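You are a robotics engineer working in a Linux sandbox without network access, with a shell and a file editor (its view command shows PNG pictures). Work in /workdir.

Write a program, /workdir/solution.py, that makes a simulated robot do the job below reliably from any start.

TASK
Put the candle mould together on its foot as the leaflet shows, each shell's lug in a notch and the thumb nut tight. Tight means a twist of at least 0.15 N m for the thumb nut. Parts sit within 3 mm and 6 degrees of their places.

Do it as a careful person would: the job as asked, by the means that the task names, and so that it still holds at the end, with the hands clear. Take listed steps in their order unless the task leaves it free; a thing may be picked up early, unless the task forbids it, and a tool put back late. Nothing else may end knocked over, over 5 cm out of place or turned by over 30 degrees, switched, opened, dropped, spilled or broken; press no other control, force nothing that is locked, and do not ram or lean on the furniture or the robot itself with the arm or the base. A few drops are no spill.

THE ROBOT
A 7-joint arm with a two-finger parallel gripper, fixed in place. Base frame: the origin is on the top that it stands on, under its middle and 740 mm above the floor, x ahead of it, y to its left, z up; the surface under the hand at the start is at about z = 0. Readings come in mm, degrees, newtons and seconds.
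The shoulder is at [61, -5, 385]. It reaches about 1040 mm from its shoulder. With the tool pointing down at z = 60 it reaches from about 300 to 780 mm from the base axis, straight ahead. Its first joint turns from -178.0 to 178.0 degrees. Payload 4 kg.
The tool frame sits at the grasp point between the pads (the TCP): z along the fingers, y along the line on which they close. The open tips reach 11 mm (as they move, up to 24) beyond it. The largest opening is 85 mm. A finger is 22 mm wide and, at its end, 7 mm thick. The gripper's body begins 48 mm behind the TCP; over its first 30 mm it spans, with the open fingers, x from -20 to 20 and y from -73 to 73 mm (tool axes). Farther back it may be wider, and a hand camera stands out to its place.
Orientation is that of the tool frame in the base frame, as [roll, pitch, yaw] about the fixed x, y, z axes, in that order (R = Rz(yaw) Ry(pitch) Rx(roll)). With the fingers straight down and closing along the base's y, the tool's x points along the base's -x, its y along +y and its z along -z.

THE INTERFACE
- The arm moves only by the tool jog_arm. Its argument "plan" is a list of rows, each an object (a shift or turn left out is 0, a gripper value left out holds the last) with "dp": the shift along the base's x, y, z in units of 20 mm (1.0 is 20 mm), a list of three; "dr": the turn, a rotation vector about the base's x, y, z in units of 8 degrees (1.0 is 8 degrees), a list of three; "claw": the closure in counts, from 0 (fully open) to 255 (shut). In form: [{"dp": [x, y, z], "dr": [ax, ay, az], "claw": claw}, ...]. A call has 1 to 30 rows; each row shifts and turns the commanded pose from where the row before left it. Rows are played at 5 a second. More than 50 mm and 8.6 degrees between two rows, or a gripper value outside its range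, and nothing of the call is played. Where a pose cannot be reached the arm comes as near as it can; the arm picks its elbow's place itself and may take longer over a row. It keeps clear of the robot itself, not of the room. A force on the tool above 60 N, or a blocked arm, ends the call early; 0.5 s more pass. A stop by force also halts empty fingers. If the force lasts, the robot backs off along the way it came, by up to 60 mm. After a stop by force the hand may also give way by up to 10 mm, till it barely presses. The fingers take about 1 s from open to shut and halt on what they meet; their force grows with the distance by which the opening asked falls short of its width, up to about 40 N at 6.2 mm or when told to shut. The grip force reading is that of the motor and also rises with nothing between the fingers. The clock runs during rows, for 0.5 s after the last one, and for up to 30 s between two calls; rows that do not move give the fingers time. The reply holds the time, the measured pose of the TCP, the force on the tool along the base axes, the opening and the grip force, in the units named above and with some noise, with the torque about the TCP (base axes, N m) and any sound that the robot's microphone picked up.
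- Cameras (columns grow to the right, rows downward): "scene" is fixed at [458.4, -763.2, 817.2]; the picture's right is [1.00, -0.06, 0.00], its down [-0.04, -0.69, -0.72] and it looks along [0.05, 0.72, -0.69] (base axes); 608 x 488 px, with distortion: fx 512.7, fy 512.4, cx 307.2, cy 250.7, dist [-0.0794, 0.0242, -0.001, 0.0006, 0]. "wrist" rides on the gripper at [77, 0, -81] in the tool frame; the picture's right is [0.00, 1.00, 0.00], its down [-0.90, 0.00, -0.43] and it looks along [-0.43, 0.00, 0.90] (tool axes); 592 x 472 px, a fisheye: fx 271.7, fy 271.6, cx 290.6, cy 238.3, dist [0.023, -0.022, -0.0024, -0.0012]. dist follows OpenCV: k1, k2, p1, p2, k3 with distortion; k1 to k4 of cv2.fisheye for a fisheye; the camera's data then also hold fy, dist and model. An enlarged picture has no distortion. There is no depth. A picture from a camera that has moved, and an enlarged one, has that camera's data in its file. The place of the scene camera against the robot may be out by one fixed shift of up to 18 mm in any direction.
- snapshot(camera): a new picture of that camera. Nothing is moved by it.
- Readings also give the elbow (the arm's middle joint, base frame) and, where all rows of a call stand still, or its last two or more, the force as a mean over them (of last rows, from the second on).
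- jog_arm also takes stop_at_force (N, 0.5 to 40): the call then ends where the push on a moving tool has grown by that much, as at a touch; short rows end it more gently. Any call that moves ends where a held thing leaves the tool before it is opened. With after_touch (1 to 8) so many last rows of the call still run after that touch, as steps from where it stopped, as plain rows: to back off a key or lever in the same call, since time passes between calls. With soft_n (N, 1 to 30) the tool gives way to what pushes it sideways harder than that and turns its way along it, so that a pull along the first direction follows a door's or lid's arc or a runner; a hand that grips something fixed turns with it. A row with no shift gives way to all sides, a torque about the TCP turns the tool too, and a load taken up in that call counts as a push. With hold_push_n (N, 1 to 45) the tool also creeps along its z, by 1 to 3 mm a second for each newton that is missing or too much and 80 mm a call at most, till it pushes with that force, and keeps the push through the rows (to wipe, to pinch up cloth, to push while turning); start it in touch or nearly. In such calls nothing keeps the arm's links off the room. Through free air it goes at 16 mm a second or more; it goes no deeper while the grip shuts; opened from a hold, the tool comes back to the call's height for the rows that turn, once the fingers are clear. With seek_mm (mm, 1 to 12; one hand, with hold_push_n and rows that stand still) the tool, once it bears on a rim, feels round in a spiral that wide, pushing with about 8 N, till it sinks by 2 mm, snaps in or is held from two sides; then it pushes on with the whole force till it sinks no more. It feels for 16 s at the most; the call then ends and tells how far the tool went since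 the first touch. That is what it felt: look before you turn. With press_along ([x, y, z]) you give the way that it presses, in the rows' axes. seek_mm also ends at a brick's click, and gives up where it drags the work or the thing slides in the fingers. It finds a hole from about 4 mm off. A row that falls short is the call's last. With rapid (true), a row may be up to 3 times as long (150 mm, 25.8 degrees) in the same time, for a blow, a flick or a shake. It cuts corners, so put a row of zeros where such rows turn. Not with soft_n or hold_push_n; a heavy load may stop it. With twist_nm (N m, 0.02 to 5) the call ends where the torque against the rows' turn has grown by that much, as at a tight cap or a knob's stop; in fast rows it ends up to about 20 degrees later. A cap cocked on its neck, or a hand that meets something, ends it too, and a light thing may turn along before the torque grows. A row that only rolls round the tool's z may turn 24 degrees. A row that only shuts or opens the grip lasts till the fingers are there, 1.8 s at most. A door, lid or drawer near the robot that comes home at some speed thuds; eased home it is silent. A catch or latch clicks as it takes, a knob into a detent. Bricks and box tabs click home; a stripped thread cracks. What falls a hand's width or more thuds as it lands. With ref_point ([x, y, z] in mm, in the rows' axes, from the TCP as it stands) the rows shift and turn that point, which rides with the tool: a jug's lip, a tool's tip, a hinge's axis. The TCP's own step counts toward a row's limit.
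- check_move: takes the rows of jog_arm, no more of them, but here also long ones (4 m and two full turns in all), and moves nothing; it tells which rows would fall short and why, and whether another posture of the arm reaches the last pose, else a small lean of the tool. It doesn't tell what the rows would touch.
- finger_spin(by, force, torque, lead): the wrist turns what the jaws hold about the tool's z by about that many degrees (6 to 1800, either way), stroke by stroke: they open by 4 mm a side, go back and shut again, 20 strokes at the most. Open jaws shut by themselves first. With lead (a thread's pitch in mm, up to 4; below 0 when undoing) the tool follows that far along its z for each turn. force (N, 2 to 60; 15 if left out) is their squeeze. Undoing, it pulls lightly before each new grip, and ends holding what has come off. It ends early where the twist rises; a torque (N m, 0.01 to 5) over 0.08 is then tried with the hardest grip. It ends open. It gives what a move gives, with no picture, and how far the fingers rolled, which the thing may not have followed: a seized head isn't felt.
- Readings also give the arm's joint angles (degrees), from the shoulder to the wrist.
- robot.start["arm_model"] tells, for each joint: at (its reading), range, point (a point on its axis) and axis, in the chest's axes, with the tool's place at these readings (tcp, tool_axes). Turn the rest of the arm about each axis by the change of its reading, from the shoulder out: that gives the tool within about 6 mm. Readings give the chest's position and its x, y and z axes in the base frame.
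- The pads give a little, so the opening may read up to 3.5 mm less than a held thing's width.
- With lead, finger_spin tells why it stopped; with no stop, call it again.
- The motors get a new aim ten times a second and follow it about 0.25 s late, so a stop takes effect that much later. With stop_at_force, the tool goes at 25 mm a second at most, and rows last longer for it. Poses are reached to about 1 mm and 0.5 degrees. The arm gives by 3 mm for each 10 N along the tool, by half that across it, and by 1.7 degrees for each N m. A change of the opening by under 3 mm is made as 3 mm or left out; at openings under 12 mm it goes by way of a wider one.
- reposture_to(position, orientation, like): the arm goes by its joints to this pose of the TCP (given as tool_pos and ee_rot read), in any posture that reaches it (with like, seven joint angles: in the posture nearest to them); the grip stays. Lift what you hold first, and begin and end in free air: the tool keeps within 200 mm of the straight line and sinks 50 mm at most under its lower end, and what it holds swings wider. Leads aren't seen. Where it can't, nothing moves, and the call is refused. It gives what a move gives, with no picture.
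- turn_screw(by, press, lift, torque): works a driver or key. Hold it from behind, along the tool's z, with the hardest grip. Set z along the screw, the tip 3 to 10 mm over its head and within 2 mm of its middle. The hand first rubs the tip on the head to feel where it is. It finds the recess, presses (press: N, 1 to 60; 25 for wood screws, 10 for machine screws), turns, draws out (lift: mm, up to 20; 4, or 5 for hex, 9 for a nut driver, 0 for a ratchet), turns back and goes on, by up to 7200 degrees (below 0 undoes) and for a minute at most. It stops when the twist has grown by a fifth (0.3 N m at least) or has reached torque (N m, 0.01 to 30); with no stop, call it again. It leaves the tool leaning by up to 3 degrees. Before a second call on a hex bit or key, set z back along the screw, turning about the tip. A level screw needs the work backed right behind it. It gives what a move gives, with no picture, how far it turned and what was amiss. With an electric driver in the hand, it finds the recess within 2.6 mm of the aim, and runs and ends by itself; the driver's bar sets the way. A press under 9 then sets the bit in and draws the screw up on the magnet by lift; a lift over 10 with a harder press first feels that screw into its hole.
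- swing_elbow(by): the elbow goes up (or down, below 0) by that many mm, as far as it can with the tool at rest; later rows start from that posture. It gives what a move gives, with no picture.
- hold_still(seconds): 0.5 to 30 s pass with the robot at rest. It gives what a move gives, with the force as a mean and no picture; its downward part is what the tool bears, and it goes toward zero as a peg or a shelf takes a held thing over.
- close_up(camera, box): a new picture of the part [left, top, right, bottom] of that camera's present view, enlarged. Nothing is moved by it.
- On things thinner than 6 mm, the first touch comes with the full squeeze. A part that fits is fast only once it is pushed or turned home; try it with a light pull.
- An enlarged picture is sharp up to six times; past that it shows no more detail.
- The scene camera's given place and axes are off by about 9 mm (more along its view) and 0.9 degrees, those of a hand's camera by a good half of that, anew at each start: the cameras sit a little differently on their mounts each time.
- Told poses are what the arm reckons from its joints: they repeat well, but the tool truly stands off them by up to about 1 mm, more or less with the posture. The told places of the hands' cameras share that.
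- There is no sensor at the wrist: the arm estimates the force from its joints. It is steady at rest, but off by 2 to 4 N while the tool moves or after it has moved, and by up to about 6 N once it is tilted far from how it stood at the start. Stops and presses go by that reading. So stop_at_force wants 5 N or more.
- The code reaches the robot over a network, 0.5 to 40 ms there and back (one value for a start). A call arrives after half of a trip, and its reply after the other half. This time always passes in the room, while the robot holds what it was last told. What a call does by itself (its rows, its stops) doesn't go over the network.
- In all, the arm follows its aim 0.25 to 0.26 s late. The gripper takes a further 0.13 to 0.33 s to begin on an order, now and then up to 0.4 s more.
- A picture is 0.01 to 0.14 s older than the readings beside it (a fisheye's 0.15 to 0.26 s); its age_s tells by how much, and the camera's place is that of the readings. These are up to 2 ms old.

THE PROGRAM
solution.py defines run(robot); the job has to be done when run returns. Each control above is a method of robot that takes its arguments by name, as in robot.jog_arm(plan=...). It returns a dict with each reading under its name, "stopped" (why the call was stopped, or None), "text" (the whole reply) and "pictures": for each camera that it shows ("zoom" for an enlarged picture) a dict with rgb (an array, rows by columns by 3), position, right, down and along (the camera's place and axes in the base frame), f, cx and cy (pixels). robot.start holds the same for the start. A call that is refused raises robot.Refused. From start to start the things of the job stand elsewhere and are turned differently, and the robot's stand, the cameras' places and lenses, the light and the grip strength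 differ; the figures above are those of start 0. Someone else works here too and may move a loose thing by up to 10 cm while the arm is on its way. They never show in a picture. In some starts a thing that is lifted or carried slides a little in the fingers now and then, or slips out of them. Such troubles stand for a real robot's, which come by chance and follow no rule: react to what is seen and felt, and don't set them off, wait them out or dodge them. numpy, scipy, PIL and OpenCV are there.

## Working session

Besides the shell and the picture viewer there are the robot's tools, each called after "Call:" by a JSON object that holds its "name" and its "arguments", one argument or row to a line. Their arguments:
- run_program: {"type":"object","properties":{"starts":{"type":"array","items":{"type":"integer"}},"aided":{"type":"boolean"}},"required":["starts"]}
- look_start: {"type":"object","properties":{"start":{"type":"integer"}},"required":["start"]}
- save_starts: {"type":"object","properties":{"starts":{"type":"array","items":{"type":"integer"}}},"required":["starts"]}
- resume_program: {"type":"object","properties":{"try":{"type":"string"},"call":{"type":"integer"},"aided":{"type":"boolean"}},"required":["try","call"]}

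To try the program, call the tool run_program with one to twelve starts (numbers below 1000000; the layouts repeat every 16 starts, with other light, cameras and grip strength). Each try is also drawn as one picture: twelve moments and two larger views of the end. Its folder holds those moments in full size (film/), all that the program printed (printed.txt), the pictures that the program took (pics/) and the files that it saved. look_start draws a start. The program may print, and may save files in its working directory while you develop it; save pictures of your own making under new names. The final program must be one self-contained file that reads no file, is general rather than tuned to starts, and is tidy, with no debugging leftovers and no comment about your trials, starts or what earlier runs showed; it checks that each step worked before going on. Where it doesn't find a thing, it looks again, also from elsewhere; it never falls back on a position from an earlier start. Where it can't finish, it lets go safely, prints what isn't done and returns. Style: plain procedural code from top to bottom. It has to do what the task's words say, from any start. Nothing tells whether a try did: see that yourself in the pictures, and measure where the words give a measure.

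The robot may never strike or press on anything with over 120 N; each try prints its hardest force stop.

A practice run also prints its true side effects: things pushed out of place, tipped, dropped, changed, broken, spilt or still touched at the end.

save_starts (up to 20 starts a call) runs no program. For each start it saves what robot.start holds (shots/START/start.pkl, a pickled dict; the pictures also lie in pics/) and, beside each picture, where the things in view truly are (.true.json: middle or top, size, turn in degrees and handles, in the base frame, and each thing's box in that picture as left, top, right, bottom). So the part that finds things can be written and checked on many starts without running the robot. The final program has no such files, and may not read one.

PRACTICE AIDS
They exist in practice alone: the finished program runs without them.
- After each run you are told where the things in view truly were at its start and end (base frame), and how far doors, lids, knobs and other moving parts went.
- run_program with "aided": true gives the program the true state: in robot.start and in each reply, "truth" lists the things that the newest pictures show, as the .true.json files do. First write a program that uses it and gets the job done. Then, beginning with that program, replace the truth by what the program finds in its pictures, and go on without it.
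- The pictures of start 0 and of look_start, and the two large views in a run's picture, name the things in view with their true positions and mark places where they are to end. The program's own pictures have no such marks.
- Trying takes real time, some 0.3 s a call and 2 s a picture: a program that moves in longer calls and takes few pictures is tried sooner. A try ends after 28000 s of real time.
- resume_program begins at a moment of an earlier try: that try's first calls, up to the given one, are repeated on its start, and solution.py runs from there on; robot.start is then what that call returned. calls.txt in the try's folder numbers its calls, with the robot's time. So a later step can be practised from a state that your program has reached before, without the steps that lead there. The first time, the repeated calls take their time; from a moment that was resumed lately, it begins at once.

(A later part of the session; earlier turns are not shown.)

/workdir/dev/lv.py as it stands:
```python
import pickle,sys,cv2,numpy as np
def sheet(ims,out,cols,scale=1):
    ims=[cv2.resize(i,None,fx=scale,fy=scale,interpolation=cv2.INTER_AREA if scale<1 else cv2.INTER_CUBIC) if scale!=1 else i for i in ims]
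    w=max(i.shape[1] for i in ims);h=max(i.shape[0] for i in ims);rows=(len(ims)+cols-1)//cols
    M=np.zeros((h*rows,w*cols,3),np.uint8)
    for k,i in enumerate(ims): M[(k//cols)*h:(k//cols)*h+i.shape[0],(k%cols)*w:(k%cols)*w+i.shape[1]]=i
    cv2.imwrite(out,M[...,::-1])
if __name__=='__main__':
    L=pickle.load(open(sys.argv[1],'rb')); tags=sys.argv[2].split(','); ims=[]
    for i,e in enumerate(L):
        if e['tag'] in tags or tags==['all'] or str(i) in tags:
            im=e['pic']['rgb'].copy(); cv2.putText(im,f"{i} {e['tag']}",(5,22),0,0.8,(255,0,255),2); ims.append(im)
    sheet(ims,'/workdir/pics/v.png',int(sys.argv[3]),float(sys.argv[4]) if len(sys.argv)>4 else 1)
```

Call:
{"name": "run_program", "arguments": {
  "starts": [1,13],
  "aided": true
}}

```text
start 1: the program ran to its end; ended at 811 s after 349 calls; force stops 0; side effects: none; picture: runs/010_start1/film.png
truly, at the start (base frame, mm): mould foot middle [350.0, -71.0, 81.0], turned 124.0 degrees; seal plug middle [478.0, 171.0, 19.0], turned -79.0 degrees; mould shell middle [407.0, 105.0, 60.0], turned 28.0 degrees; mould shell middle [703.0, 175.0, 55.0], turned 35.0 degrees; wide blue band middle [152.0, -308.0, 12.0], turned -135.0 degrees; narrow yellow band middle [223.0, -237.0, 12.0], turned -135.0 degrees; pouring collar middle [81.0, -237.0, 16.0], turned -135.0 degrees; wick bar middle [69.0, -363.0, 5.0], turned -161.0 degrees; thumb nut middle [623.0, 61.0, 8.0], turned 178.0 degrees; candle mould leaflet middle [551.0, -224.0, 133.0], turned -134.0 degrees; shell tray middle [489.0, 134.0, 7.0], turned -129.0 degrees
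truly, at the end (base frame, mm): mould foot middle [349.0, -71.0, 81.0], turned 124.0 degrees; seal plug middle [477.0, 106.0, 19.0], turned -76.0 degrees; mould shell middle [358.0, -84.0, 69.0], turned -56.0 degrees; mould shell middle [341.0, -59.0, 69.0], turned 124.0 degrees; wide blue band middle [349.0, -72.0, 60.0], turned -102.0 degrees; narrow yellow band middle [349.0, -71.0, 96.0], turned -112.0 degrees; pouring collar middle [349.0, -71.0, 127.0], turned -92.0 degrees; wick bar middle [349.0, -71.0, 142.0], turned 124.0 degrees; thumb nut middle [349.0, -71.0, 154.0], turned 35.0 degrees; candle mould leaflet middle [551.0, -224.0, 133.0], turned -134.0 degrees; shell tray middle [489.0, 133.0, 7.0], turned -129.0 degrees; mould parts tray middle [152.0, -237.0, 5.0], turned -135.0 degrees
 position: [-0.1, 0.1, 384.8]
chest axes: [[1.0, 0.0, 0.0], [0.0, 1.0, 0.0], [0.0, 0.0, 1.0]]
fingers rolled: 360.0
strokes: 3
[574 c333 cpu30] time: 574.1
tool_pos: [349.5, -71.3, 182.4]
ee_rot: [179.7, -0.2, 112.9]
wrist_force: [3.1, -0.1, 1.2]
mean force: [3.03, -0.13, 1.21]
wrist_torque: [0.01, 0.33, 0.11]
gripper_width: 40.7
grasp_force: 0.2
joint angles: [35.2, 39.0, 72.1, 133.4, -54.6, 47.8, -171.5]
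elbow: [285.9, 147.1, 708.1]
chest position: [-0.1, 0.1, 384.8]
chest axes: [[1.0, 0.0, 0.0], [0.0, 1.0, 0.0], [0.0, 0.0, 1.0]]
fingers rolled: 730.0
strokes: 5
[634 c335 cpu30] time: 634.2
tool_pos: [349.4, -71.2, 180.5]
ee_rot: [-179.7, 0.0, 112.6]
wrist_force: [2.6, -0.5, -1.0]
mean force: [2.62, -0.48, -0.99]
wrist_torque: [0.0, -0.06, -0.01]
gripper_width: 40.7
grasp_force: 0.1
joint angles: [35.6, 40.1, 72.5, 133.1, -54.8, 48.4, -172.0]
elbow: [290.2, 153.0, 703.0]
chest position: [-0.1, 0.1, 384.8]
chest axes: [[1.0, 0.0, 0.0], [0.0, 1.0, 0.0], [0.0, 0.0, 1.0]]
fingers rolled: 720.0
strokes: 5
[694 c337 cpu31] time: 694.3
tool_pos: [349.0, -71.3, 178.9]
ee_rot: [179.3, -0.1, 112.3]
wrist_force: [1.8, -0.8, 0.7]
mean force: [1.79, -0.87, 0.75]
wrist_torque: [-0.14, 0.08, 0.11]
gripper_width: 40.7
grasp_force: 0.1
joint angles: [34.8, 39.6, 72.0, 133.9, -56.3, 47.7, -170.3]
elbow: [289.9, 148.0, 705.0]
chest position: [-0.1, 0.1, 384.8]
chest axes: [[1.0, 0.0, 0.0], [0.0, 1.0, 0.0], [0.0, 0.0, 1.0]]
fingers rolled: 720.0
strokes: 5
[755 c339 cpu31] time: 754.7
tool_pos: [349.4, -71.5, 177.3]
ee_rot: [-179.9, 0.0, 111.5]
wrist_force: [3.4, 0.5, -0.6]
mean force: [3.31, 0.54, -0.58]
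wrist_torque: [-0.1, 0.31, 0.24]
gripper_width: 40.7
grasp_force: 0.0
joint angles: [35.2, 40.6, 72.2, 133.4, -56.2, 48.2, -171.8]
elbow: [293.0, 153.0, 700.0]
chest position: [-0.1, 0.1, 384.8]
chest axes: [[1.0, 0.0, 0.0], [0.0, 1.0, 0.0], [0.0, 0.0, 1.0]]
fingers rolled: 720.0
strokes: 5
[809 c341 cpu31] STOPPED finger_spin the twist at the wrist rose to the torque asked for
[809 c341 cpu31] time: 809.4
tool_pos: [349.6, -70.7, 176.1]
ee_rot: [-179.6, 0.4, -129.3]
wrist_force: [4.6, 0.6, 1.6]
mean force: [4.52, 0.57, 1.64]
wrist_torque: [-0.28, 0.63, -0.09]
gripper_width: 40.3
grasp_force: 0.1
joint angles: [16.1, 26.6, 39.8, 133.5, -35.8, 29.8, -76.8]
elbow: [246.0, 46.9, 758.8]
chest position: [-0.1, 0.1, 384.8]
chest axes: [[1.0, 0.0, 0.0], [0.0, 1.0, 0.0], [0.0, 0.0, 1.0]]
fingers rolled: 471.0
strokes: 5
stopped: the twist at the wrist rose to the torque asked for

start 13: the program ran to its end; ended at 702 s after 357 calls; force stops 0; side effects: none; picture: runs/010_start13/film.png
truly, at the start (base frame, mm): mould foot middle [365.0, -89.0, 81.0], turned 162.0 degrees; seal plug middle [519.0, 192.0, 19.0], turned -146.0 degrees; mould shell middle [497.0, -42.0, 55.0], turned 93.0 degrees; mould shell middle [613.0, 65.0, 55.0], turned 136.0 degrees; wide blue band middle [54.0, -416.0, 7.0], turned 39.0 degrees; narrow yellow band middle [296.0, -257.0, 7.0], turned -38.0 degrees; pouring collar middle [117.0, -343.0, 16.0], turned -63.0 degrees; wick bar middle [117.0, -202.0, 10.0], turned -135.0 degrees; thumb nut middle [428.0, 10.0, 8.0], turned 172.0 degrees; shell tray middle [515.0, 135.0, 7.0], turned -125.0 degrees; candle mould leaflet middle [509.0, -271.0, 133.0], turned -134.0 degrees; pink daisy t-shirt middle [713.0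, 295.0, 32.0], its own corners (two of the hem, then the upper outer ends) [[661.0, 236.0, 1.0], [705.0, 293.0, 1.0], [818.0, 260.0, 1.0], [620.0, 311.0, 1.0]], the middle of its top edge [788.0, 339.0, 5.0], 21% lying open
truly, at the end (base frame, mm): mould foot middle [365.0, -89.0, 81.0], turned 162.0 degrees; seal plug middle [365.0, -89.0, 28.0], turned -152.0 degrees; mould shell middle [380.0, -94.0, 72.0], turned -18.0 degrees; mould shell middle [351.0, -85.0, 72.0], turned 162.0 degrees; wide blue band middle [366.0, -89.0, 63.0], turned 131.0 degrees; narrow yellow band middle [365.0, -90.0, 99.0], turned -3.0 degrees; pouring collar middle [365.0, -89.0, 130.0], turned -13.0 degrees; wick bar middle [365.0, -90.0, 145.0], turned 163.0 degrees; thumb nut middle [365.0, -89.0, 157.0], turned -143.0 degrees; candle mould leaflet middle [509.0, -271.0, 133.0], turned -134.0 degrees; shell tray middle [515.0, 135.0, 7.0], turned -125.0 degrees; mould parts tray middle [113.0, -284.0, 5.0], turned -134.0 degrees
, 8.25]
[458 c319 cpu28] part thumb nut 0.72 [427.7, 9.92, 0.03] -143.0
[461 c321 cpu28] part thumb nut 0.76 [427.82, 10.08, 0.61] -143.0
[472 c330 cpu28] gripped 26.0 28.5 [0.8, -1.1, 1.5]
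[476 c333 cpu29] in hand thumb nut 0.71 [-0.06, -0.46, -0.55] [-0.05, 0.04, -0.0] w 26.0 28.9
[483 c339 cpu29] foot 0.73 [365.41, -88.68, 2.9] 162.4 tip [365.11, -88.84, 164.9]
[485 c341 cpu29] in hand thumb nut 0.72 [0.0, -0.0, 0.07] [0.02, 0.35, 0.0] w 26.0 28.7
[490 c345 cpu29] saved nut
[494 c346 cpu29] lower 7 True [0.06, 0.21, 6.32] F [0.6, -0.1, 0.6] [0.11, 0.0, -0.07]
[516 c348 cpu29] time: 516.2
tool_pos: [364.1, -90.0, 186.2]
ee_rot: [180.0, 0.2, 162.3]
wrist_force: [0.3, -1.2, -0.5]
mean force: [0.3, -1.16, -0.54]
wrist_torque: [0.24, 0.05, -0.09]
gripper_width: 39.3
grasp_force: 0.0
joint angles: [23.8, 31.4, 55.5, 129.6, -42.7, 39.4, -134.9]
elbow: [267.8, 82.8, 741.0]
chest position: [0.0, -0.0, 384.9]
chest axes: [[1.0, 0.0, 0.0], [0.0, 1.0, 0.0], [0.0, 0.0, 1.0]]
fingers rolled: 360.0
strokes: 3
[576 c350 cpu30] time: 576.3
tool_pos: [364.5, -90.5, 185.5]
ee_rot: [180.0, 0.5, 112.4]
wrist_force: [0.0, -0.7, -0.6]
mean force: [-0.02, -0.75, -0.57]
wrist_torque: [0.19, -0.01, 0.04]
gripper_width: 40.5
grasp_force: 0.1
joint angles: [32.0, 39.9, 71.0, 129.9, -53.2, 48.7, -172.7]
elbow: [298.0, 137.0, 704.0]
chest position: [0.0, -0.0, 384.9]
chest axes: [[1.0, 0.0, 0.0], [0.0, 1.0, 0.0], [0.0, 0.0, 1.0]]
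fingers rolled: 770.0
strokes: 5
[636 c352 cpu30] time: 636.1
tool_pos: [364.7, -89.8, 184.8]
ee_rot: [-179.6, 0.5, 112.2]
wrist_force: [0.9, -0.1, -0.4]
mean force: [0.8, -0.11, -0.33]
wrist_torque: [0.08, -0.07, 0.01]
gripper_width: 39.3
grasp_force: 0.0
joint angles: [32.9, 41.1, 72.4, 129.7, -53.8, 50.1, -172.6]
elbow: [301.9, 145.1, 697.9]
chest position: [0.0, -0.0, 384.9]
chest axes: [[1.0, 0.0, 0.0], [0.0, 1.0, 0.0], [0.0, 0.0, 1.0]]
fingers rolled: 720.0
strokes: 5
[700 c354 cpu30] STOPPED finger_spin the twist at the wrist rose to the torque asked for
[700 c354 cpu30] time: 700.3
tool_pos: [364.2, -89.6, 183.6]
ee_rot: [-179.9, -1.1, -98.1]
wrist_force: [0.8, -1.1, -0.2]
mean force: [0.81, -1.19, -0.02]
wrist_torque: [0.29, 0.09, 0.06]
gripper_width: 39.3
grasp_force: 0.1
joint angles: [9.1, 25.6, 32.3, 129.3, -24.7, 30.7, -55.9]
elbow: [243.1, 23.0, 762.9]
chest position: [0.0, -0.0, 384.9]
chest axes: [[1.0, 0.0, 0.0], [0.0, 1.0, 0.0], [0.0, 0.0, 1.0]]
fingers rolled: 553.0
strokes: 6
stopped: the twist at the wrist rose to the torque asked for
```

```bash
cd /workdir && grep '^\[' runs/010_start13/printed.txt | cut -c1-200; ls -la --time-style=full-iso runs/010_start13 runs/010_start1 | cut -c25-
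```

```text
[0 c0 cpu0] ['foot', 'plug', 'first shell', 'second shell', 'blue band', 'yellow band', 'collar', 'wick bar', 'thumb nut', 'tray 1', 'leaflet']
[5 c3 cpu1] calibration view 330 15 0 0.78 [363.83, -86.65, 2.96]
[9 c6 cpu1] calibration view 300 40 90 0.63 [362.88, -91.06, 0.81]
[12 c9 cpu2] calibration view 220 50 110 0.62 [365.56, -89.38, 0.33]
[18 c12 cpu3] calibration view 210 52 180 0.62 [366.54, -90.48, -1.85]
[30 c17 cpu4] calibration view 320 45 210 0.57 [365.05, -88.24, 1.73]
[33 c20 cpu5] calibration view 220 45 270 0.56 [364.35, -89.03, 2.53]
[38 c23 cpu5] calibration view 230 25 340 0.69 [365.36, -89.82, 3.25]
[38 c23 cpu7] calibrated 0.54 [0.54, 0.47] [77.96, 0.11, -81.0] [0.04, -0.12, -0.66] [365.18, -88.7, 2.21] 162.35
[38 c23 cpu7] saved cal
[38 c23 cpu9] plan plug 7.39 45.0 [-9.44, 53.89, 0.0, 98.68, 124.44, -56.5, -32.5] [-51.45, 48.3, 0.0, 86.59, 151.99, -83.01, -28.03]
[55 c27 cpu9] part plug 0.93 [519.64, 191.17, 5.7] -86.0
[57 c29 cpu9] part plug 0.82 [519.6, 190.99, 6.27] -85.98
[69 c38 cpu9] gripped 34.3 26.0 [-0.2, 0.1, -0.5]
[72 c41 cpu9] in hand plug 0.45 [-1.09, 0.33, 1.68] [-0.0, 0.19, -0.02] w 34.3 26.1
[78 c46 cpu10] foot 0.61 [364.96, -88.96, 1.43] 162.35 tip [364.8, -89.67, 163.43]
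[81 c48 cpu10] in hand plug 0.41 [-0.13, 0.07, 0.11] [0.04, -0.29, 0.36] w 34.3 25.5
[88 c53 cpu10] lower 139.4 True [-0.06, 0.19, 139.76] F [-0.3, -1.7, -0.1] [0.13, -0.11, 0.1]
[90 c54 cpu10] lower 119.4 True [-0.42, 0.15, 118.93] F [-0.8, -0.6, 0.5] [-0.03, -0.09, -0.05]
[92 c55 cpu10] lower 84.4 True [-0.27, 0.0, 84.73] F [-0.5, -0.6, 0.7] [0.04, -0.12, 0.05]
[96 c56 cpu10] lower 19.5 True [0.05, -0.31, 19.0] F [0.4, -0.3, 0.2] [0.06, -0.14, 0.22]
[98 c57 cpu10] lower 10.5 True [0.32, -0.08, 12.87] F [-0.4, -0.4, 5.5] [0.21, -0.18, 0.2]
[99 c58 cpu10] lower 7.5 True [-0.06, -0.08, 6.81] F [-0.8, -0.2, 5.7] [0.09, -0.14, 0.17]
[103 c62 cpu10] CHECK plug 0.85 [0.11, 0.43, 21.9] lean 0.23 yaw 105.0
[108 c64 cpu10] STOPPED jog_arm stopped in row 13: the force on the tool changed by as much as was asked; the commanded pose now lies on the row's line, as far along as the tool got
[108 c64 cpu10] push False [10.77, 0.47, 50.6] [0.2, 0.1, -0.3]
[111 c67 cpu10] CHECK plug 0.75 [-0.27, 0.03, 13.63] lean 0.14 yaw 105.0
[114 c69 cpu10] saved plug
[114 c69 cpu12] plan first shell 5.4 15.0 [5.34, 36.77, 0.0, 107.66, 24.38, 38.79, 68.12] [-23.63, 20.58, 0.0, 107.0, 1.41, 67.4, 5.3]
[130 c76 cpu12] part first shell 0.7 [498.08, -57.09, 1.72] 92.82
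[132 c78 cpu12] part first shell 0.67 [497.98, -57.15, 1.65] 92.82
[144 c87 cpu12] gripped 46.1 28.7 [1.3, -0.3, -0.2]
[146 c90 cpu12] in hand first shell 0.67 [-0.28, -0.24, 0.21] [0.16, -0.18, 0.25] w 46.1 28.4
[153 c95 cpu13] foot 0.61 [365.32, -88.53, 1.82] 162.41 tip [365.25, -88.56, 163.82]
[161 c98 cpu13] in hand first shell 0.71 [0.01, -0.01, 0.03] [-0.05, 0.04, -0.27] w 46.1 28.7
[172 c107 cpu13] lower 9 True [-0.79, -0.62, 8.61] F [2.2, -0.2, -0.4] [0.21, 0.2, -0.13]
[174 c108 cpu13] lower 0 True [0.46, -0.19, 0.77] F [0.5, -0.4, 0.9] [0.33, 0.05, -0.1]
[178 c112 cpu13] CHECK first shell 0.75 [-0.22, 0.07, 16.77] lean 0.09 yaw -179.85
[180 c114 cpu13] saved first_shell
[180 c114 cpu14] plan second shell 6.58 0.0 [6.41, 47.41, 0.0, 80.47, -0.0, 52.11, -50.4] [-56.75, 8.81, -35.0, 123.51, 6.61, 49.42, 0.17]
[186 c118 cpu14] part second shell 0.89 [623.87, 54.17, 1.67] 135.94
[188 c120 cpu14] part second shell 0.79 [623.97, 54.29, 1.58] 135.88
[197 c127 cpu14] gripped 45.2 28.4 [0.7, 0.8, 0.9]
[200 c130 cpu15] in hand second shell 0.82 [0.04, -0.19, 0.43] [-0.1, 0.03, -0.16] w 45.2 28.9
[208 c136 cpu15] foot 0.68 [365.55, -88.53, 3.23] 162.43 tip [365.18, -88.8, 165.23]
[216 c139 cpu15] in hand second shell 0.6 [0.04, 0.01, -0.02] [0.02, 0.05, -0.0] w 45.2 28.5
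[228 c148 cpu15] lower 9 True [0.54, 0.4, 9.07] F [0.6, -0.6, -0.2] [0.2, 0.15, 0.04]
[230 c149 cpu15] lower 0 True [0.49, 0.05, -0.39] F [0.3, -0.3, -0.9] [0.16, -0.04, -0.01]
[233 c153 cpu16] CHECK second shell 0.71 [-0.46, -0.2, 16.16] lean 0.45 yaw 0.34
[236 c155 cpu16] saved second_shell
[236 c155 cpu17] plan blue band 6.56 45.0 [-131.03, 47.95, 0.0, 126.7, 100.28, -45.72, -7.45] [-67.1, 38.71, 0.0, 110.44, 140.39, -66.44, -27.38]
[246 c160 cpu18] part blue band 0.9 [53.78, -414.43, 0.62] 144.0
[249 c162 cpu18] part blue band 0.83 [53.92, -414.35, 0.32] 144.01
[259 c170 cpu18] gripped 59.7 28.8 [0.5, -0.1, 25.1]
[263 c173 cpu18] in hand blue band 0.87 [-1.74, 0.07, 3.44] [-0.05, -1.36, -0.38] w 59.7 28.5
[270 c178 cpu18] foot 0.62 [365.11, -88.58, 1.01] 162.48 tip [364.76, -89.3, 163.01]
[275 c181 cpu19] in hand blue band 0.8 [-0.04, -0.02, -0.01] [-0.03, 0.77, -0.27] w 59.7 28.3
[282 c186 cpu19] lower 63.9 True [0.26, -0.05, 63.98] F [-0.5, -1.1, 0.3] [0.09, -0.01, 0.11]
[284 c187 cpu19] lower 43.9 True [-0.28, -0.69, 43.52] F [-0.4, -0.9, -0.4] [0.1, 0.02, -0.01]
[286 c188 cpu19] lower 12.0 True [0.43, 0.4, 12.37] F [0.7, -1.5, 0.3] [0.06, 0.09, 0.06]
[288 c189 cpu19] lower 3.0 True [-0.25, 0.31, 3.14] F [-1.1, -1.8, 0.4] [0.08, -0.14, -0.05]
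[289 c190 cpu19] lower 0.0 True [0.03, 0.02, 0.53] F [0.3, -1.8, 3.0] [0.2, -0.06, 0.08]
[292 c194 cpu19] CHECK blue band 0.0 [0.0, 0.0, 55.1] lean 0.0 yaw 75.0
[294 c196 cpu19] saved blue_band
[294 c196 cpu19] plan yellow band 3.74 30.0 [-77.39, 41.48, 0.0, 119.46, 136.39, -41.31, -26.77] [-51.16, 31.3, 0.0, 105.21, 152.19, -64.23, -39.46]
[299 c200 cpu20] part yellow band 0.91 [295.62, -256.37, 0.74] -143.0
[302 c202 cpu20] part yellow band 0.66 [295.39, -256.56, 1.57] -143.0
[314 c211 cpu20] gripped 55.3 28.9 [0.4, -1.9, 0.3]
[317 c214 cpu20] in hand yellow band 0.83 [-0.74, -0.24, 0.84] [-0.02, 0.1, -0.1] w 55.3 28.4
[322 c219 cpu21] foot 0.68 [364.95, -88.91, 1.67] 162.47 tip [364.76, -89.46, 163.67]
[327 c222 cpu21] in hand yellow band 0.82 [0.26, 0.01, -0.32] [0.1, 0.29, 0.46] w 55.3 28.3
[334 c227 cpu21] lower 27.9 True [-0.16, -0.13, 28.43] F [-0.6, -1.4, -0.8] [0.38, -0.19, -0.12]
[336 c228 cpu21] lower 12.0 True [0.58, -0.21, 11.29] F [-0.1, -0.9, 1.0] [0.22, 0.04, 0.02]
[338 c229 cpu21] lower 3.0 True [-0.68, 0.22, 3.48] F [-0.6, -1.9, 0.2] [0.27, -0.06, -0.01]
[339 c230 cpu21] lower 0.0 True [-0.09, -0.47, 0.1] F [0.6, -1.2, 1.7] [0.28, 0.05, 0.07]
[342 c234 cpu21] CHECK yellow band 0.93 [-0.22, 0.77, 91.36] lean 0.17 yaw 90.0
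[344 c236 cpu21] saved yellow_band
[344 c236 cpu22] plan collar 3.72 30.0 [-104.75, 45.17, 0.0, 107.22, 151.83, -52.19, -25.95] [-51.11, 31.21, 0.0, 105.15, 152.28, -64.31, -39.64]
[351 c240 cpu23] part collar 0.9 [115.24, -342.83, 5.55] -153.0
[353 c242 cpu23] part collar 0.81 [115.08, -342.8, 5.75] -152.97
[360 c246 cpu23] gripped 58.5 29.1 [0.1, -1.6, -0.8]
[363 c249 cpu23] in hand collar 0.78 [-0.15, -0.35, 0.36] [0.02, 0.67, 0.09] w 58.5 28.7
[370 c254 cpu24] foot 0.71 [364.82, -89.04, 2.36] 162.41 tip [364.57, -89.76, 164.36]
[375 c257 cpu24] in hand collar 0.78 [-0.12, -0.0, 0.07] [-0.02, -0.69, -0.09] w 58.5 28.7
[380 c262 cpu24] lower 12.0 True [-0.09, -0.04, 11.82] F [-0.1, -1.3, -0.5] [0.29, -0.23, -0.03]
[382 c263 cpu24] lower 3.0 True [-0.04, 0.54, 3.36] F [-0.1, -0.9, 0.4] [0.21, -0.03, -0.08]
[384 c264 cpu24] lower 0.0 True [0.48, -0.59, -0.01] F [0.6, -0.9, -0.4] [0.25, 0.01, 0.01]
[387 c268 cpu24] CHECK collar 0.88 [0.18, 0.18, 118.16] lean 0.4 yaw 90.02
[388 c270 cpu24] saved collar
[388 c270 cpu26] plan wick bar 8.3 30.0 [-60.65, 41.67, 0.0, 118.7, 10.26, 49.16, 6.88] [-51.24, 16.32, 0.0, 122.29, -28.27, 62.39, -38.38]
[407 c279 cpu26] part wick bar 0.66 [116.49, -200.82, 4.67] 41.4
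[410 c281 cpu26] part wick bar 0.58 [116.82, -202.64, 6.51] 41.44
[422 c290 cpu26] gripped 72.1 28.8 [0.8, -0.6, 1.3]
[425 c293 cpu27] in hand wick bar 0.82 [-3.72, -0.07, 3.48] [0.04, -1.36, -0.77] w 72.1 28.4
[432 c298 cpu27] foot 0.54 [365.7, -88.89, 2.24] 162.33 tip [365.56, -89.39, 164.24]
[434 c300 cpu27] in hand wick bar 0.94 [1.25, -0.73, -1.61] [-0.13, 1.49, -0.04] w 72.1 28.7
[441 c305 cpu27] lower 13.0 True [-0.58, 0.19, 13.44] F [0.0, 1.4, 0.8] [0.22, -0.13, 0.08]
[442 c306 cpu27] lower 12.0 True [-0.11, 0.19, 12.1] F [-0.4, 1.9, 1.0] [0.2, -0.17, 0.06]
[444 c307 cpu27] lower 3.0 True [0.72, -0.01, 3.0] F [0.4, 1.9, 0.8] [0.19, -0.17, 0.07]
[446 c308 cpu27] lower 0.0 True [-0.35, 0.09, 1.03] F [1.5, 1.5, 1.4] [0.23, -0.05, 0.09]
[448 c312 cpu27] CHECK wick bar 0.89 [0.52, -0.36, 139.68] lean 0.3 yaw -179.45
[450 c314 cpu28] saved wick_bar
[450 c314 cpu28] plan thumb nut 4.34 0.0 [-23.32, 40.56, -35.0, 120.2, 43.81, 32.59, -6.64] [-25.76, 6.96, 0.0, 124.71, -0.24, 48.36, 8.25]
[458 c319 cpu28] part thumb nut 0.72 [427.7, 9.92, 0.03] -143.0
[461 c321 cpu28] part thumb nut 0.76 [427.82, 10.08, 0.61] -143.0
[472 c330 cpu28] gripped 26.0 28.5 [0.8, -1.1, 1.5]
[476 c333 cpu29] in hand thumb nut 0.71 [-0.06, -0.46, -0.55] [-0.05, 0.04, -0.0] w 26.0 28.9
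[483 c339 cpu29] foot 0.73 [365.41, -88.68, 2.9] 162.4 tip [365.11, -88.84, 164.9]
[485 c341 cpu29] in hand thumb nut 0.72 [0.0, -0.0, 0.07] [0.02, 0.35, 0.0] w 26.0 28.7
[490 c345 cpu29] saved nut
[494 c346 cpu29] lower 7 True [0.06, 0.21, 6.32] F [0.6, -0.1, 0.6] [0.11, 0.0, -0.07]
[516 c348 cpu29] time: 516.2
[576 c350 cpu30] time: 576.3
[636 c352 cpu30] time: 636.1
[700 c354 cpu30] STOPPED finger_spin the twist at the wrist rose to the torque asked for
[700 c354 cpu30] time: 700.3


t     4096 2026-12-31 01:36:26.367655041 +0000 .
t     4096 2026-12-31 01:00:18.627752392 +0000 ..
t     7089 1970-01-01 00:00:00.000000000 +0000 calls.txt
t     4096 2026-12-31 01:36:26.303655044 +0000 film
t  1449826 1970-01-01 00:00:00.000000000 +0000 film.png
t 89464402 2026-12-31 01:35:55.579656424 +0000 log.pkl
t     4096 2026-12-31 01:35:55.444085107 +0000 pics
t    12042 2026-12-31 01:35:51.499656607 +0000 printed.txt
t    58923 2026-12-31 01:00:18.632957276 +0000 solution.py
t     3542 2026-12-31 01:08:30.402686072 +0000 state_blue_band.pkl
t     3536 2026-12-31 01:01:39.903748742 +0000 state_cal.pkl
t     3547 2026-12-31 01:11:40.172181479 +0000 state_collar.pkl
t     3538 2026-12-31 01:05:04.613734940 +0000 state_first_shell.pkl
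t     3712 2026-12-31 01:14:38.539713774 +0000 state_nut.pkl
t     3535 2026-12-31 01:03:16.821257691 +0000 state_plug.pkl
t     3540 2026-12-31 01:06:43.448472235 +0000 state_second_shell.pkl
t     3549 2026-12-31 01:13:40.475554736 +0000 state_wick_bar.pkl
t     3544 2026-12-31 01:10:03.758714799 +0000 state_yellow_band.pkl



t     4096 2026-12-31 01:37:56.047651014 +0000 .
t     4096 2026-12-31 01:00:18.627752392 +0000 ..
t     7320 1970-01-01 00:00:00.000000000 +0000 calls.txt
t     4096 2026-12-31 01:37:55.987651016 +0000 film
t  1468437 1970-01-01 00:00:00.000000000 +0000 film.png
t 87359739 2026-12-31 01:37:27.055652316 +0000 log.pkl
t     4096 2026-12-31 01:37:26.906012650 +0000 pics
t    11022 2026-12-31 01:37:23.247652487 +0000 printed.txt
t    58923 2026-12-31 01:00:18.620965956 +0000 solution.py
t     3771 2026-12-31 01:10:27.330748265 +0000 state_blue_band.pkl
t     3765 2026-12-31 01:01:17.072632642 +0000 state_cal.pkl
t     3776 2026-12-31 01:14:01.605627271 +0000 state_collar.pkl
t     3767 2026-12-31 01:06:07.822314827 +0000 state_first_shell.pkl
t     3941 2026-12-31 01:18:17.265413945 +0000 state_nut.pkl
t     3764 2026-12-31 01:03:55.366665570 +0000 state_plug.pkl
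t     3769 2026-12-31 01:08:06.243731392 +0000 state_second_shell.pkl
t     3778 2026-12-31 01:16:48.544698409 +0000 state_wick_bar.pkl
t     3773 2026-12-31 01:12:27.914462316 +0000 state_yellow_band.pkl
```

View /workdir/runs/010_start13/film.png

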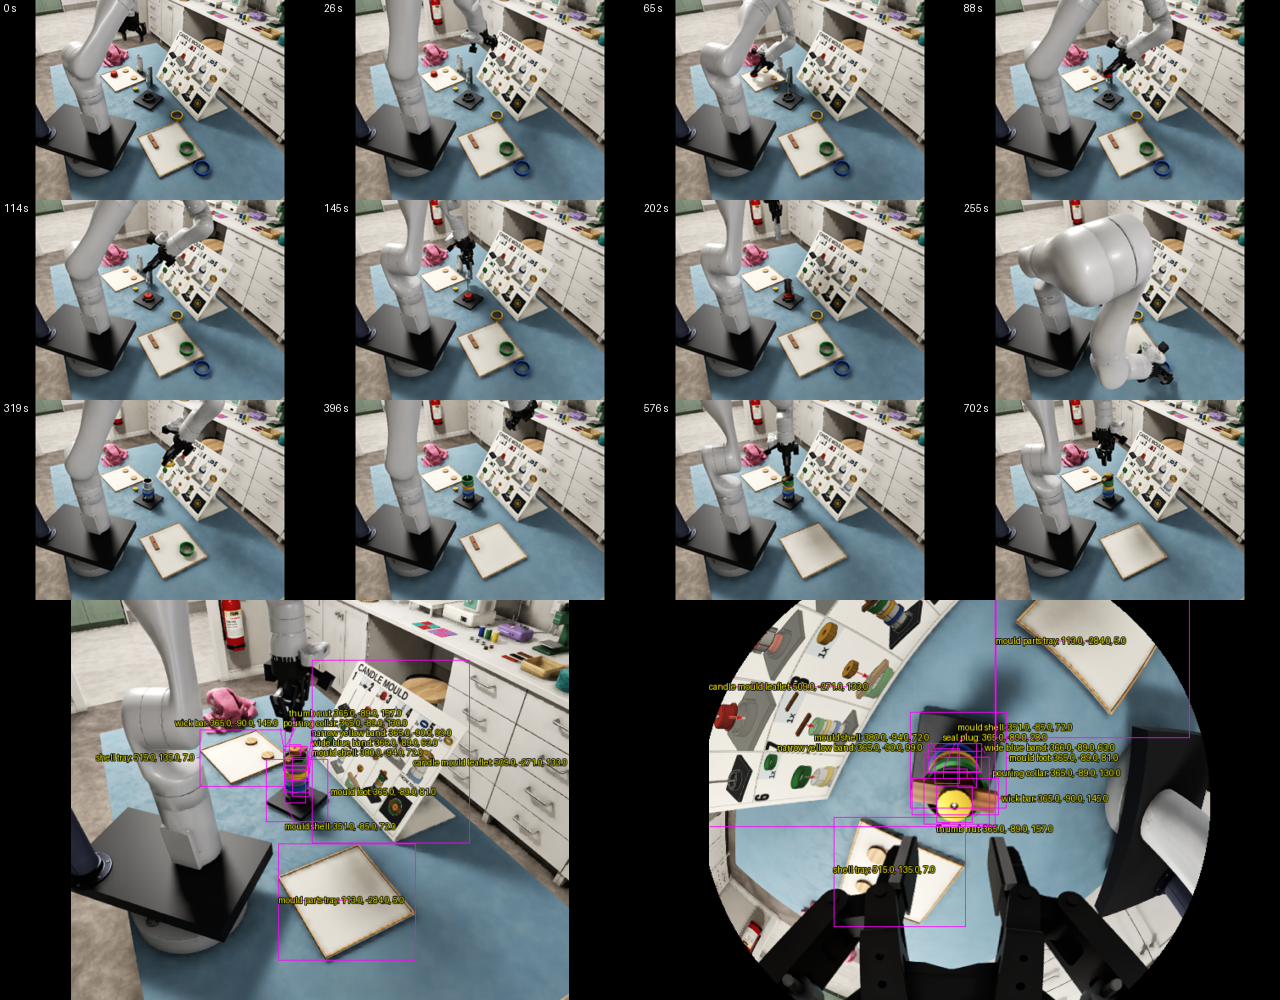

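```bash
cd /workdir && grep '^\[\|rolled\|strokes\|^tool_pos' runs/010_start1/printed.txt | cut -c1-170; python3 dev/lv.py runs/010_start13/log.pkl "plug,thumb nut" 7 0.4
```

```text
[0 c0 cpu0] ['foot', 'plug', 'first shell', 'second shell', 'blue band', 'yellow band', 'collar', 'wick bar', 'thumb nut', 'leaflet', 'tray 1']
[6 c3 cpu1] calibration view 330 15 0 0.73 [353.98, -67.99, 5.81]
[13 c6 cpu1] calibration view 300 40 90 0.63 [351.25, -65.55, 1.31]
[16 c9 cpu2] calibration view 220 50 110 0.58 [351.05, -70.4, 1.16]
[16 c9 cpu2] refused it found no way there; nothing moved
[19 c10 cpu3] refused it found no way there; nothing moved
[21 c11 cpu3] refused it found no way there; nothing moved
[41 c16 cpu3] calibration view 210 52 180 0.55 [350.02, -70.65, 0.53]
[51 c21 cpu4] calibration view 320 45 210 0.51 [352.19, -66.52, -5.01]
[54 c24 cpu5] calibration view 220 45 270 0.51 [350.16, -70.45, 0.51]
[58 c27 cpu6] calibration view 230 25 340 0.59 [349.65, -69.86, -0.31]
[58 c27 cpu8] calibrated 0.52 [0.52, 0.46] [71.6, 1.86, -78.08] [-0.21, 0.54, -0.64] [349.85, -70.67, 1.18] 123.63
[58 c27 cpu8] saved cal
[58 c27 cpu10] plan plug 6.46 45.0 [57.31, 51.61, 0.0, 106.79, -123.24, -54.23, 25.8] [39.83, 37.47, 0.0, 114.2, -151.65, -68.87, 18.63]
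[72 c32 cpu10] part plug 0.91 [478.73, 171.01, 5.19] 131.0
[74 c34 cpu10] part plug 0.54 [478.73, 171.01, 5.21] 131.01
[81 c38 cpu10] gripped 0.0 21.1 [3.4, -1.2, -1.6]
[84 c41 cpu11] in hand plug 0.0 [0.11, -0.03, -0.03] [-0.0, -0.03, -0.02] w 0.0 20.9
[91 c47 cpu11] foot 0.69 [349.5, -70.45, 0.54] 123.71 tip [349.74, -70.27, 162.54]
[93 c49 cpu11] in hand plug 0.13 [-0.68, 0.44, -0.48] [0.01, 1.35, 0.03] w 0.0 21.2
[101 c54 cpu11] lower 139.4 True [-0.03, -0.44, 139.84] F [6.4, -0.6, 2.4] [0.18, 0.67, -0.48]
[102 c55 cpu11] STOPPED jog_arm stopped in row 3: the force on the tool changed by as much as was asked; the commanded pose now lies on the row's line, as far along as th
[102 c55 cpu11] lower 119.4 False [0.6, -0.88, 137.56] F [5.6, -0.3, 1.8] [0.03, 0.58, -0.1]
[105 c59 cpu11] CHECK plug 0.37 [0.14, -0.28, 18.47] lean 2.39 yaw -44.88
[114 c61 cpu11] push True [12.06, -0.31, 39.7] [5.9, -0.8, 2.4]
[120 c64 cpu12] CHECK plug 0.3 [-0.02, -0.44, 18.51] lean 2.31 yaw -44.98
[123 c66 cpu12] saved plug
[123 c66 cpu13] plan first shell 5.36 15.0 [18.75, 37.1, 0.0, 105.36, 3.02, 52.4, 7.1] [-28.49, 13.69, 0.0, 117.52, -7.71, 62.38, -23.41]
[136 c71 cpu13] part first shell 0.66 [393.94, 98.06, 6.36] 28.13
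[138 c73 cpu13] part first shell 0.59 [393.94, 98.19, 6.33] 28.16
[146 c79 cpu13] gripped 46.1 37.4 [2.2, 0.5, 1.1]
[149 c82 cpu14] in hand first shell 0.66 [-0.1, 0.19, 0.57] [0.2, -0.24, -0.34] w 46.1 37.4
[157 c88 cpu14] foot 0.66 [349.21, -70.41, 0.4] 123.5 tip [349.44, -70.2, 162.4]
[165 c91 cpu14] in hand first shell 0.74 [0.05, -0.14, 0.04] [-0.09, 0.04, -0.49] w 46.1 37.2
[177 c100 cpu14] lower 9 True [0.5, -0.56, 9.55] F [3.2, -0.1, -2.2] [-0.03, 0.28, 0.11]
[179 c101 cpu14] lower 0 True [0.28, -0.99, -0.55] F [1.3, -0.4, -0.1] [0.1, -0.15, 0.18]
[182 c105 cpu15] CHECK first shell 0.73 [1.87, -0.09, 14.48] lean 0.08 yaw 179.89
[185 c107 cpu15] saved first_shell
[185 c107 cpu15] plan second shell 8.55 0.0 [15.05, 61.49, 0.0, 48.8, 0.01, 69.71, 19.95] [-39.83, 18.57, -35.0, 112.54, 13.36, 52.9, 121.6]
[191 c111 cpu15] part second shell 0.73 [691.29, 166.79, 1.05] 34.84
[192 c113 cpu15] part second shell 0.66 [691.3, 166.65, 1.23] 34.87
[201 c119 cpu15] gripped 45.4 37.7 [4.4, -0.8, -0.3]
[204 c122 cpu16] in hand second shell 0.7 [-0.3, 0.34, 1.34] [0.01, -0.0, -0.18] w 45.4 37.1
[213 c127 cpu16] foot 0.75 [350.36, -70.45, 1.9] 123.65 tip [350.69, -70.56, 163.9]
[221 c130 cpu16] in hand second shell 0.74 [0.01, 0.08, -0.11] [0.02, -0.08, 0.35] w 45.4 37.5
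[233 c139 cpu16] lower 9 True [-0.65, -0.84, 9.14] F [3.3, -0.7, -2.3] [-0.15, 0.34, 0.11]
[235 c140 cpu16] lower 0 True [0.39, 0.36, 0.16] F [3.0, -0.4, 1.9] [0.05, 0.27, 0.12]
[238 c144 cpu17] CHECK second shell 0.75 [-0.59, 0.73, 12.81] lean 0.05 yaw 0.4
[241 c146 cpu17] saved second_shell
[241 c146 cpu18] plan blue band 7.17 45.0 [-107.7, 52.62, 0.0, 102.96, 148.24, -64.68, -17.92] [-64.33, 39.0, 0.0, 109.77, 143.06, -67.74, -26.33]
[256 c152 cpu19] part blue band 0.92 [152.47, -307.32, 4.69] -150.0
[258 c154 cpu19] part blue band 0.91 [152.47, -307.36, 4.88] -150.0
[268 c161 cpu19] gripped 59.8 37.3 [1.1, -3.7, -0.7]
[272 c164 cpu19] in hand blue band 0.92 [0.25, -0.26, 0.13] [0.03, -0.3, 0.23] w 59.8 37.1
[278 c169 cpu20] foot 0.66 [350.26, -70.57, 0.21] 123.49 tip [350.45, -70.77, 162.21]
[283 c172 cpu20] in hand blue band 0.86 [0.05, 0.01, -0.11] [-0.02, 0.16, -0.12] w 59.8 37.2
[290 c177 cpu20] lower 63.9 True [0.9, -0.8, 64.09] F [1.7, -3.9, -1.2] [0.35, -0.12, 0.48]
[292 c178 cpu20] lower 43.9 True [0.06, -0.18, 44.49] F [-0.3, -2.6, -2.1] [0.35, -0.35, 0.13]
[294 c179 cpu20] lower 12.0 True [-0.54, -0.16, 11.79] F [1.9, -2.1, 0.6] [0.09, 0.0, 0.32]
[296 c180 cpu20] lower 3.0 True [-0.09, 0.49, 2.89] F [0.2, -4.5, -1.4] [0.3, -0.28, 0.13]
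[298 c181 cpu20] lower 0.0 True [0.27, 0.22, 0.09] F [-0.9, -4.7, -2.5] [0.53, -0.4, -0.01]
[301 c185 cpu20] CHECK blue band 0.0 [-0.0, 0.0, 55.1] lean 0.0 yaw 120.0
[303 c187 cpu20] saved blue_band
[303 c187 cpu20] plan yellow band 3.73 30.0 [-80.5, 42.89, 0.0, 114.39, 155.27, -49.47, -18.85] [-48.32, 30.76, 0.0, 106.23, 153.72, -64.68, -37.25]
[308 c191 cpu21] part yellow band 0.91 [223.15, -236.83, 4.82] -120.0
[310 c193 cpu21] part yellow band 0.86 [223.27, -236.87, 4.92] -120.0
[321 c201 cpu21] gripped 55.4 37.0 [1.2, -1.4, -1.0]
[325 c204 cpu21] in hand yellow band 0.81 [0.14, 0.65, 0.45] [0.06, 0.35, 0.29] w 55.4 37.6
[330 c209 cpu22] foot 0.61 [350.22, -70.71, 0.95] 123.56 tip [350.49, -70.93, 162.95]
[335 c212 cpu22] in hand yellow band 0.88 [-0.89, -0.02, -0.38] [0.06, -1.48, 0.28] w 54.7 35.3
[342 c217 cpu22] lower 27.9 True [-0.4, 0.21, 28.42] F [1.2, -1.5, -0.8] [0.1, -0.08, 0.22]
[344 c218 cpu22] lower 12.0 True [-0.01, 0.42, 11.82] F [1.4, -0.7, -1.8] [-0.04, -0.24, 0.26]
[346 c219 cpu22] lower 3.0 True [0.2, -0.55, 3.12] F [1.2, -1.4, -0.2] [-0.14, 0.01, 0.06]
[347 c220 cpu22] lower 0.0 True [0.12, -0.25, -0.23] F [1.4, -0.9, -1.8] [0.13, -0.14, 0.17]
[350 c224 cpu22] CHECK yellow band 0.99 [0.09, 0.16, 87.92] lean 0.03 yaw 135.0
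[352 c226 cpu22] saved yellow_band
[352 c226 cpu23] plan collar 4.03 30.0 [-113.47, 40.51, 0.0, 123.12, 154.7, -44.14, -13.94] [-48.28, 30.74, 0.0, 106.09, 153.79, -64.86, -37.33]
[359 c230 cpu23] part collar 0.9 [81.58, -236.59, 4.56] -150.0
[361 c232 cpu24] part collar 0.85 [81.69, -236.68, 4.58] -150.0
[374 c241 cpu24] gripped 58.0 37.6 [2.1, -2.8, -1.8]
[377 c244 cpu24] in hand collar 0.76 [0.7, 0.69, 0.4] [0.0, 0.57, 0.02] w 58.0 37.0
[384 c249 cpu24] foot 0.62 [350.04, -70.72, 0.71] 123.58 tip [350.36, -70.84, 162.71]
[389 c252 cpu24] in hand collar 0.79 [-0.47, 0.45, -1.99] [-0.73, 0.06, -3.44] w 57.6 36.3
[395 c257 cpu25] lower 12.0 True [-0.36, 0.45, 12.28] F [1.4, -3.3, -0.6] [0.1, -0.17, 0.02]
[397 c258 cpu25] lower 3.0 True [-0.0, -0.27, 2.78] F [1.9, -1.9, -0.3] [0.34, -0.2, 0.04]
[398 c259 cpu25] lower 0.0 True [0.19, -0.18, 0.44] F [2.4, -1.4, -1.1] [0.03, -0.01, 0.12]
[402 c263 cpu25] CHECK collar 0.86 [-0.62, 0.22, 115.73] lean 0.91 yaw 134.99
[403 c265 cpu25] saved collar
[403 c265 cpu26] plan wick bar 7.02 0.0 [-63.68, 37.93, 35.0, 122.94, 137.73, -31.62, -30.67] [-16.25, 1.74, 0.0, 130.94, 0.0, 47.44, -40.17]
[410 c269 cpu27] part wick bar 0.96 [68.77, -363.23, -0.53] -161.01
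[413 c271 cpu27] part wick bar 0.93 [68.76, -363.27, -0.69] -161.04
[421 c277 cpu27] gripped 18.0 37.6 [4.2, -0.8, 0.5]
[424 c280 cpu27] in hand wick bar 0.87 [0.44, 0.11, 1.37] [-0.01, 0.47, 0.01] w 18.0 38.1
[424 c280 cpu27] refused it found no way there; nothing moved
[427 c281 cpu27] refused it found no way there; nothing moved
[437 c288 cpu28] foot 0.63 [349.65, -70.44, 0.99] 123.65 tip [349.45, -70.42, 162.99]
[440 c290 cpu28] in hand wick bar 0.79 [0.12, -0.01, 0.2] [-0.02, -0.32, -0.07] w 18.0 37.8
[447 c295 cpu28] lower 13.0 True [-0.18, -0.06, 13.25] F [1.9, -2.0, 1.7] [0.21, 0.04, -0.07]
[448 c296 cpu28] lower 12.0 True [0.1, 0.36, 11.75] F [2.0, -0.5, 1.4] [-0.08, 0.05, -0.09]
[450 c297 cpu28] lower 3.0 True [-0.36, -0.42, 3.35] F [3.5, 0.1, 0.0] [-0.12, 0.28, 0.05]
[452 c298 cpu28] lower 0.0 True [0.34, 0.42, -0.05] F [2.3, 1.4, 0.4] [-0.26, 0.09, 0.16]
[454 c302 cpu28] CHECK wick bar 0.87 [-0.15, 0.77, 137.13] lean 0.57 yaw 0.26
[456 c304 cpu28] saved wick_bar
[456 c304 cpu28] plan thumb nut 3.38 0.0 [6.05, 51.12, 0.0, 79.44, 0.01, 49.44, -38.05] [-16.23, 1.4, 0.0, 131.26, -0.0, 47.26, -40.11]
[463 c309 cpu29] part thumb nut 0.77 [623.33, 61.05, -0.16] 148.0
[465 c311 cpu29] part thumb nut 0.73 [623.54, 61.08, 0.47] 148.0
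[470 c314 cpu29] gripped 26.6 37.6 [3.1, -0.2, -1.6]
[474 c317 cpu29] in hand thumb nut 0.7 [-0.13, 0.78, -0.04] [0.0, 0.19, 0.0] w 26.6 37.4
[480 c322 cpu30] foot 0.61 [349.78, -70.51, 0.67] 123.62 tip [349.63, -70.57, 162.67]
[483 c324 cpu30] in hand thumb nut 0.73 [-0.17, -0.01, 0.28] [-0.0, -0.16, -0.0] w 26.6 38.2
[488 c328 cpu30] saved nut
[491 c329 cpu30] STOPPED jog_arm stopped in row 13: the force on the tool changed by as much as was asked; the commanded pose now lies on the row's line, as far along as 
[491 c329 cpu30] lower 7 False [-0.13, 0.55, 6.63] F [3.1, -0.2, -1.4] [0.1, 0.29, -0.04]
[514 c331 cpu30] time: 513.8
tool_pos: [349.3, -71.1, 183.4]
fingers rolled: 360.0
strokes: 3
[574 c333 cpu30] time: 574.1
tool_pos: [349.5, -71.3, 182.4]
fingers rolled: 730.0
strokes: 5
[634 c335 cpu30] time: 634.2
tool_pos: [349.4, -71.2, 180.5]
fingers rolled: 720.0
strokes: 5
[694 c337 cpu31] time: 694.3
tool_pos: [349.0, -71.3, 178.9]
fingers rolled: 720.0
strokes: 5
[755 c339 cpu31] time: 754.7
tool_pos: [349.4, -71.5, 177.3]
fingers rolled: 720.0
strokes: 5
[809 c341 cpu31] STOPPED finger_spin the twist at the wrist rose to the torque asked for
[809 c341 cpu31] time: 809.4
tool_pos: [349.6, -70.7, 176.1]
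fingers rolled: 471.0
strokes: 5
```

View /workdir/pics/v.png

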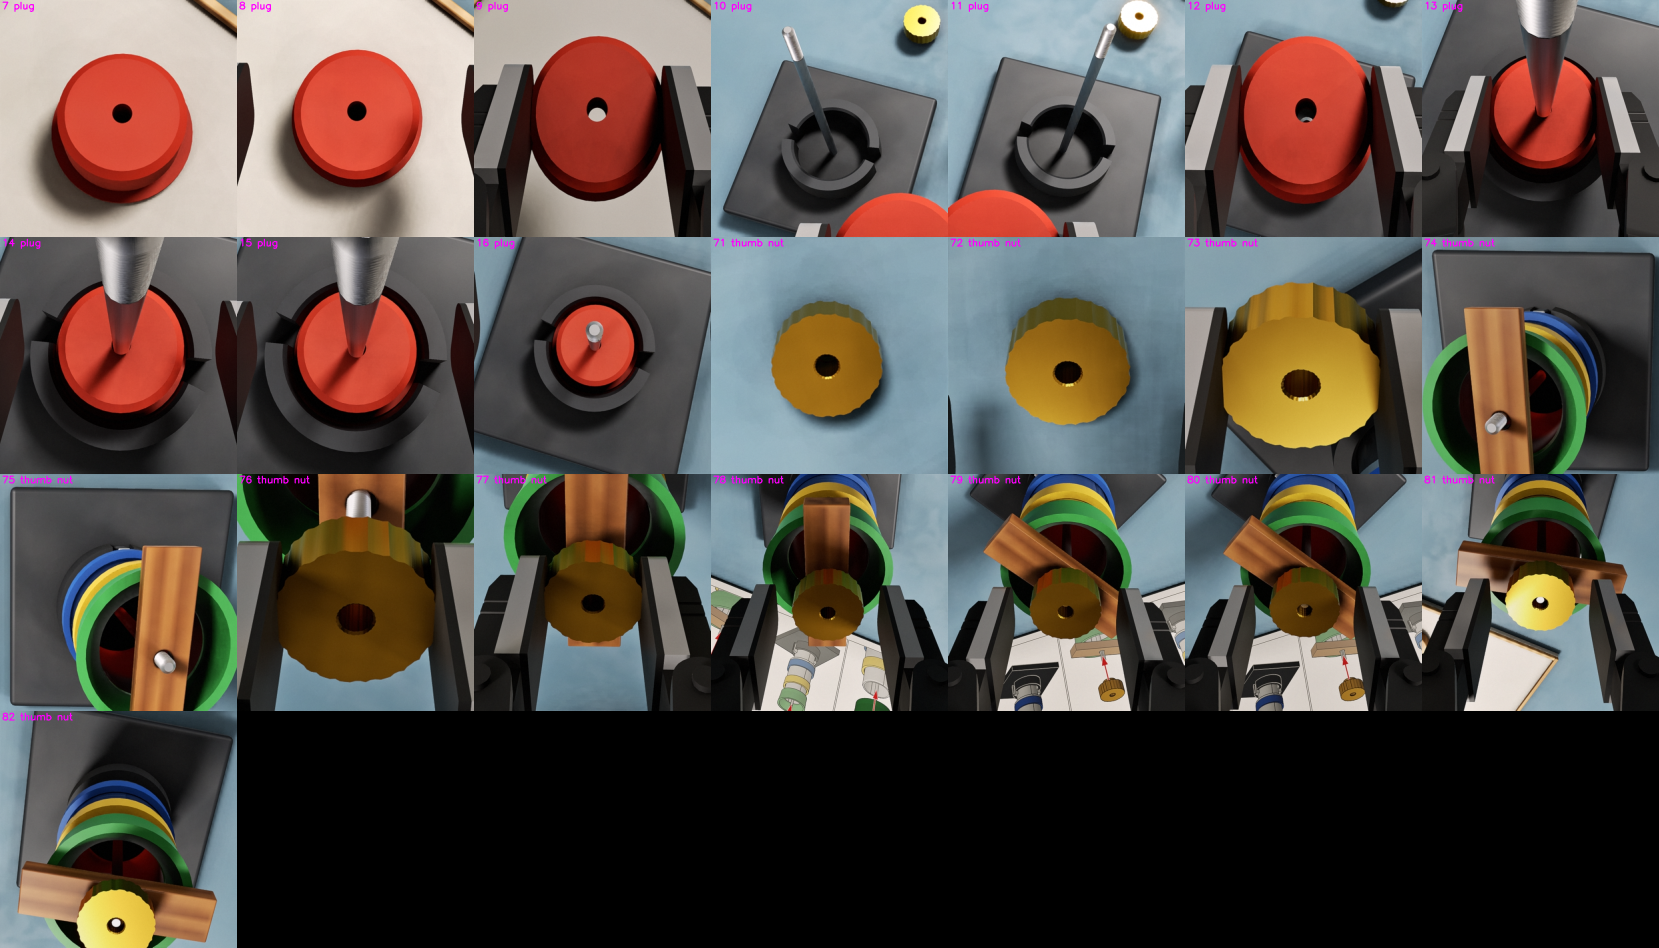

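```bash
cd /workdir && df -h . | tail -1; ls runs/010_start13/pics | head -8; cat runs/010_start13/pics/$(ls runs/010_start13/pics | grep json | sed -n 4p); echo; sed -n 1,6p runs/010_start13/calls.txt; sed -n 20,26p runs/010_start13/calls.txt; nproc; ps aux --sort=-%cpu | head -5
```

```text
/dev/vda        252G  1.9G   80G   3% /
000_scene.json
000_scene.png
000_wrist.json
000_wrist.png
004_zoom.json
004_zoom.png
007_zoom.json
007_zoom.png
{"position": [441.4, 88.6, 313.2], "right": [0.9158, -0.4016, -0.0053], "down": [-0.3768, -0.8638, 0.3343], "along": [-0.139, -0.3041, -0.9424], "f": 723.5, "cx": 298.1, "cy": -12.8, "age_s": 0.218}
1 4.4 s reposture_to
2 5.4 s hold_still
3 5.4 s close_up
4 7.9 s reposture_to
5 8.9 s hold_still
6 9.0 s close_up
20 33.5 s close_up
21 37.1 s reposture_to
22 38.1 s hold_still
23 38.1 s close_up
24 43.6 s jog_arm
25 54.0 s reposture_to
26 55.0 s hold_still
2
USER       PID %CPU %MEM    VSZ   RSS TTY      STAT START   TIME COMMAND
root         1  0.4  0.3  65060 12848 ?        S<Ll 00:13   0:22 /process_api --firecracker-init --addr 0.0.0.0:2024 --max-ws-buffer-size 32768 --block-local-connections --log-vsock-port 5002 --control-vsock-port 5001 --listen-vsock-port 2024 --tcp-readiness-only --auth-required
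root      2199  0.2  0.0      0     0 ?        I    01:35   0:01 [kdamond.0]
root      1155  0.0  0.0      0     0 ?        I    00:25   0:00 [kworker/1:2-cgroup_pidlist_destroy]
```

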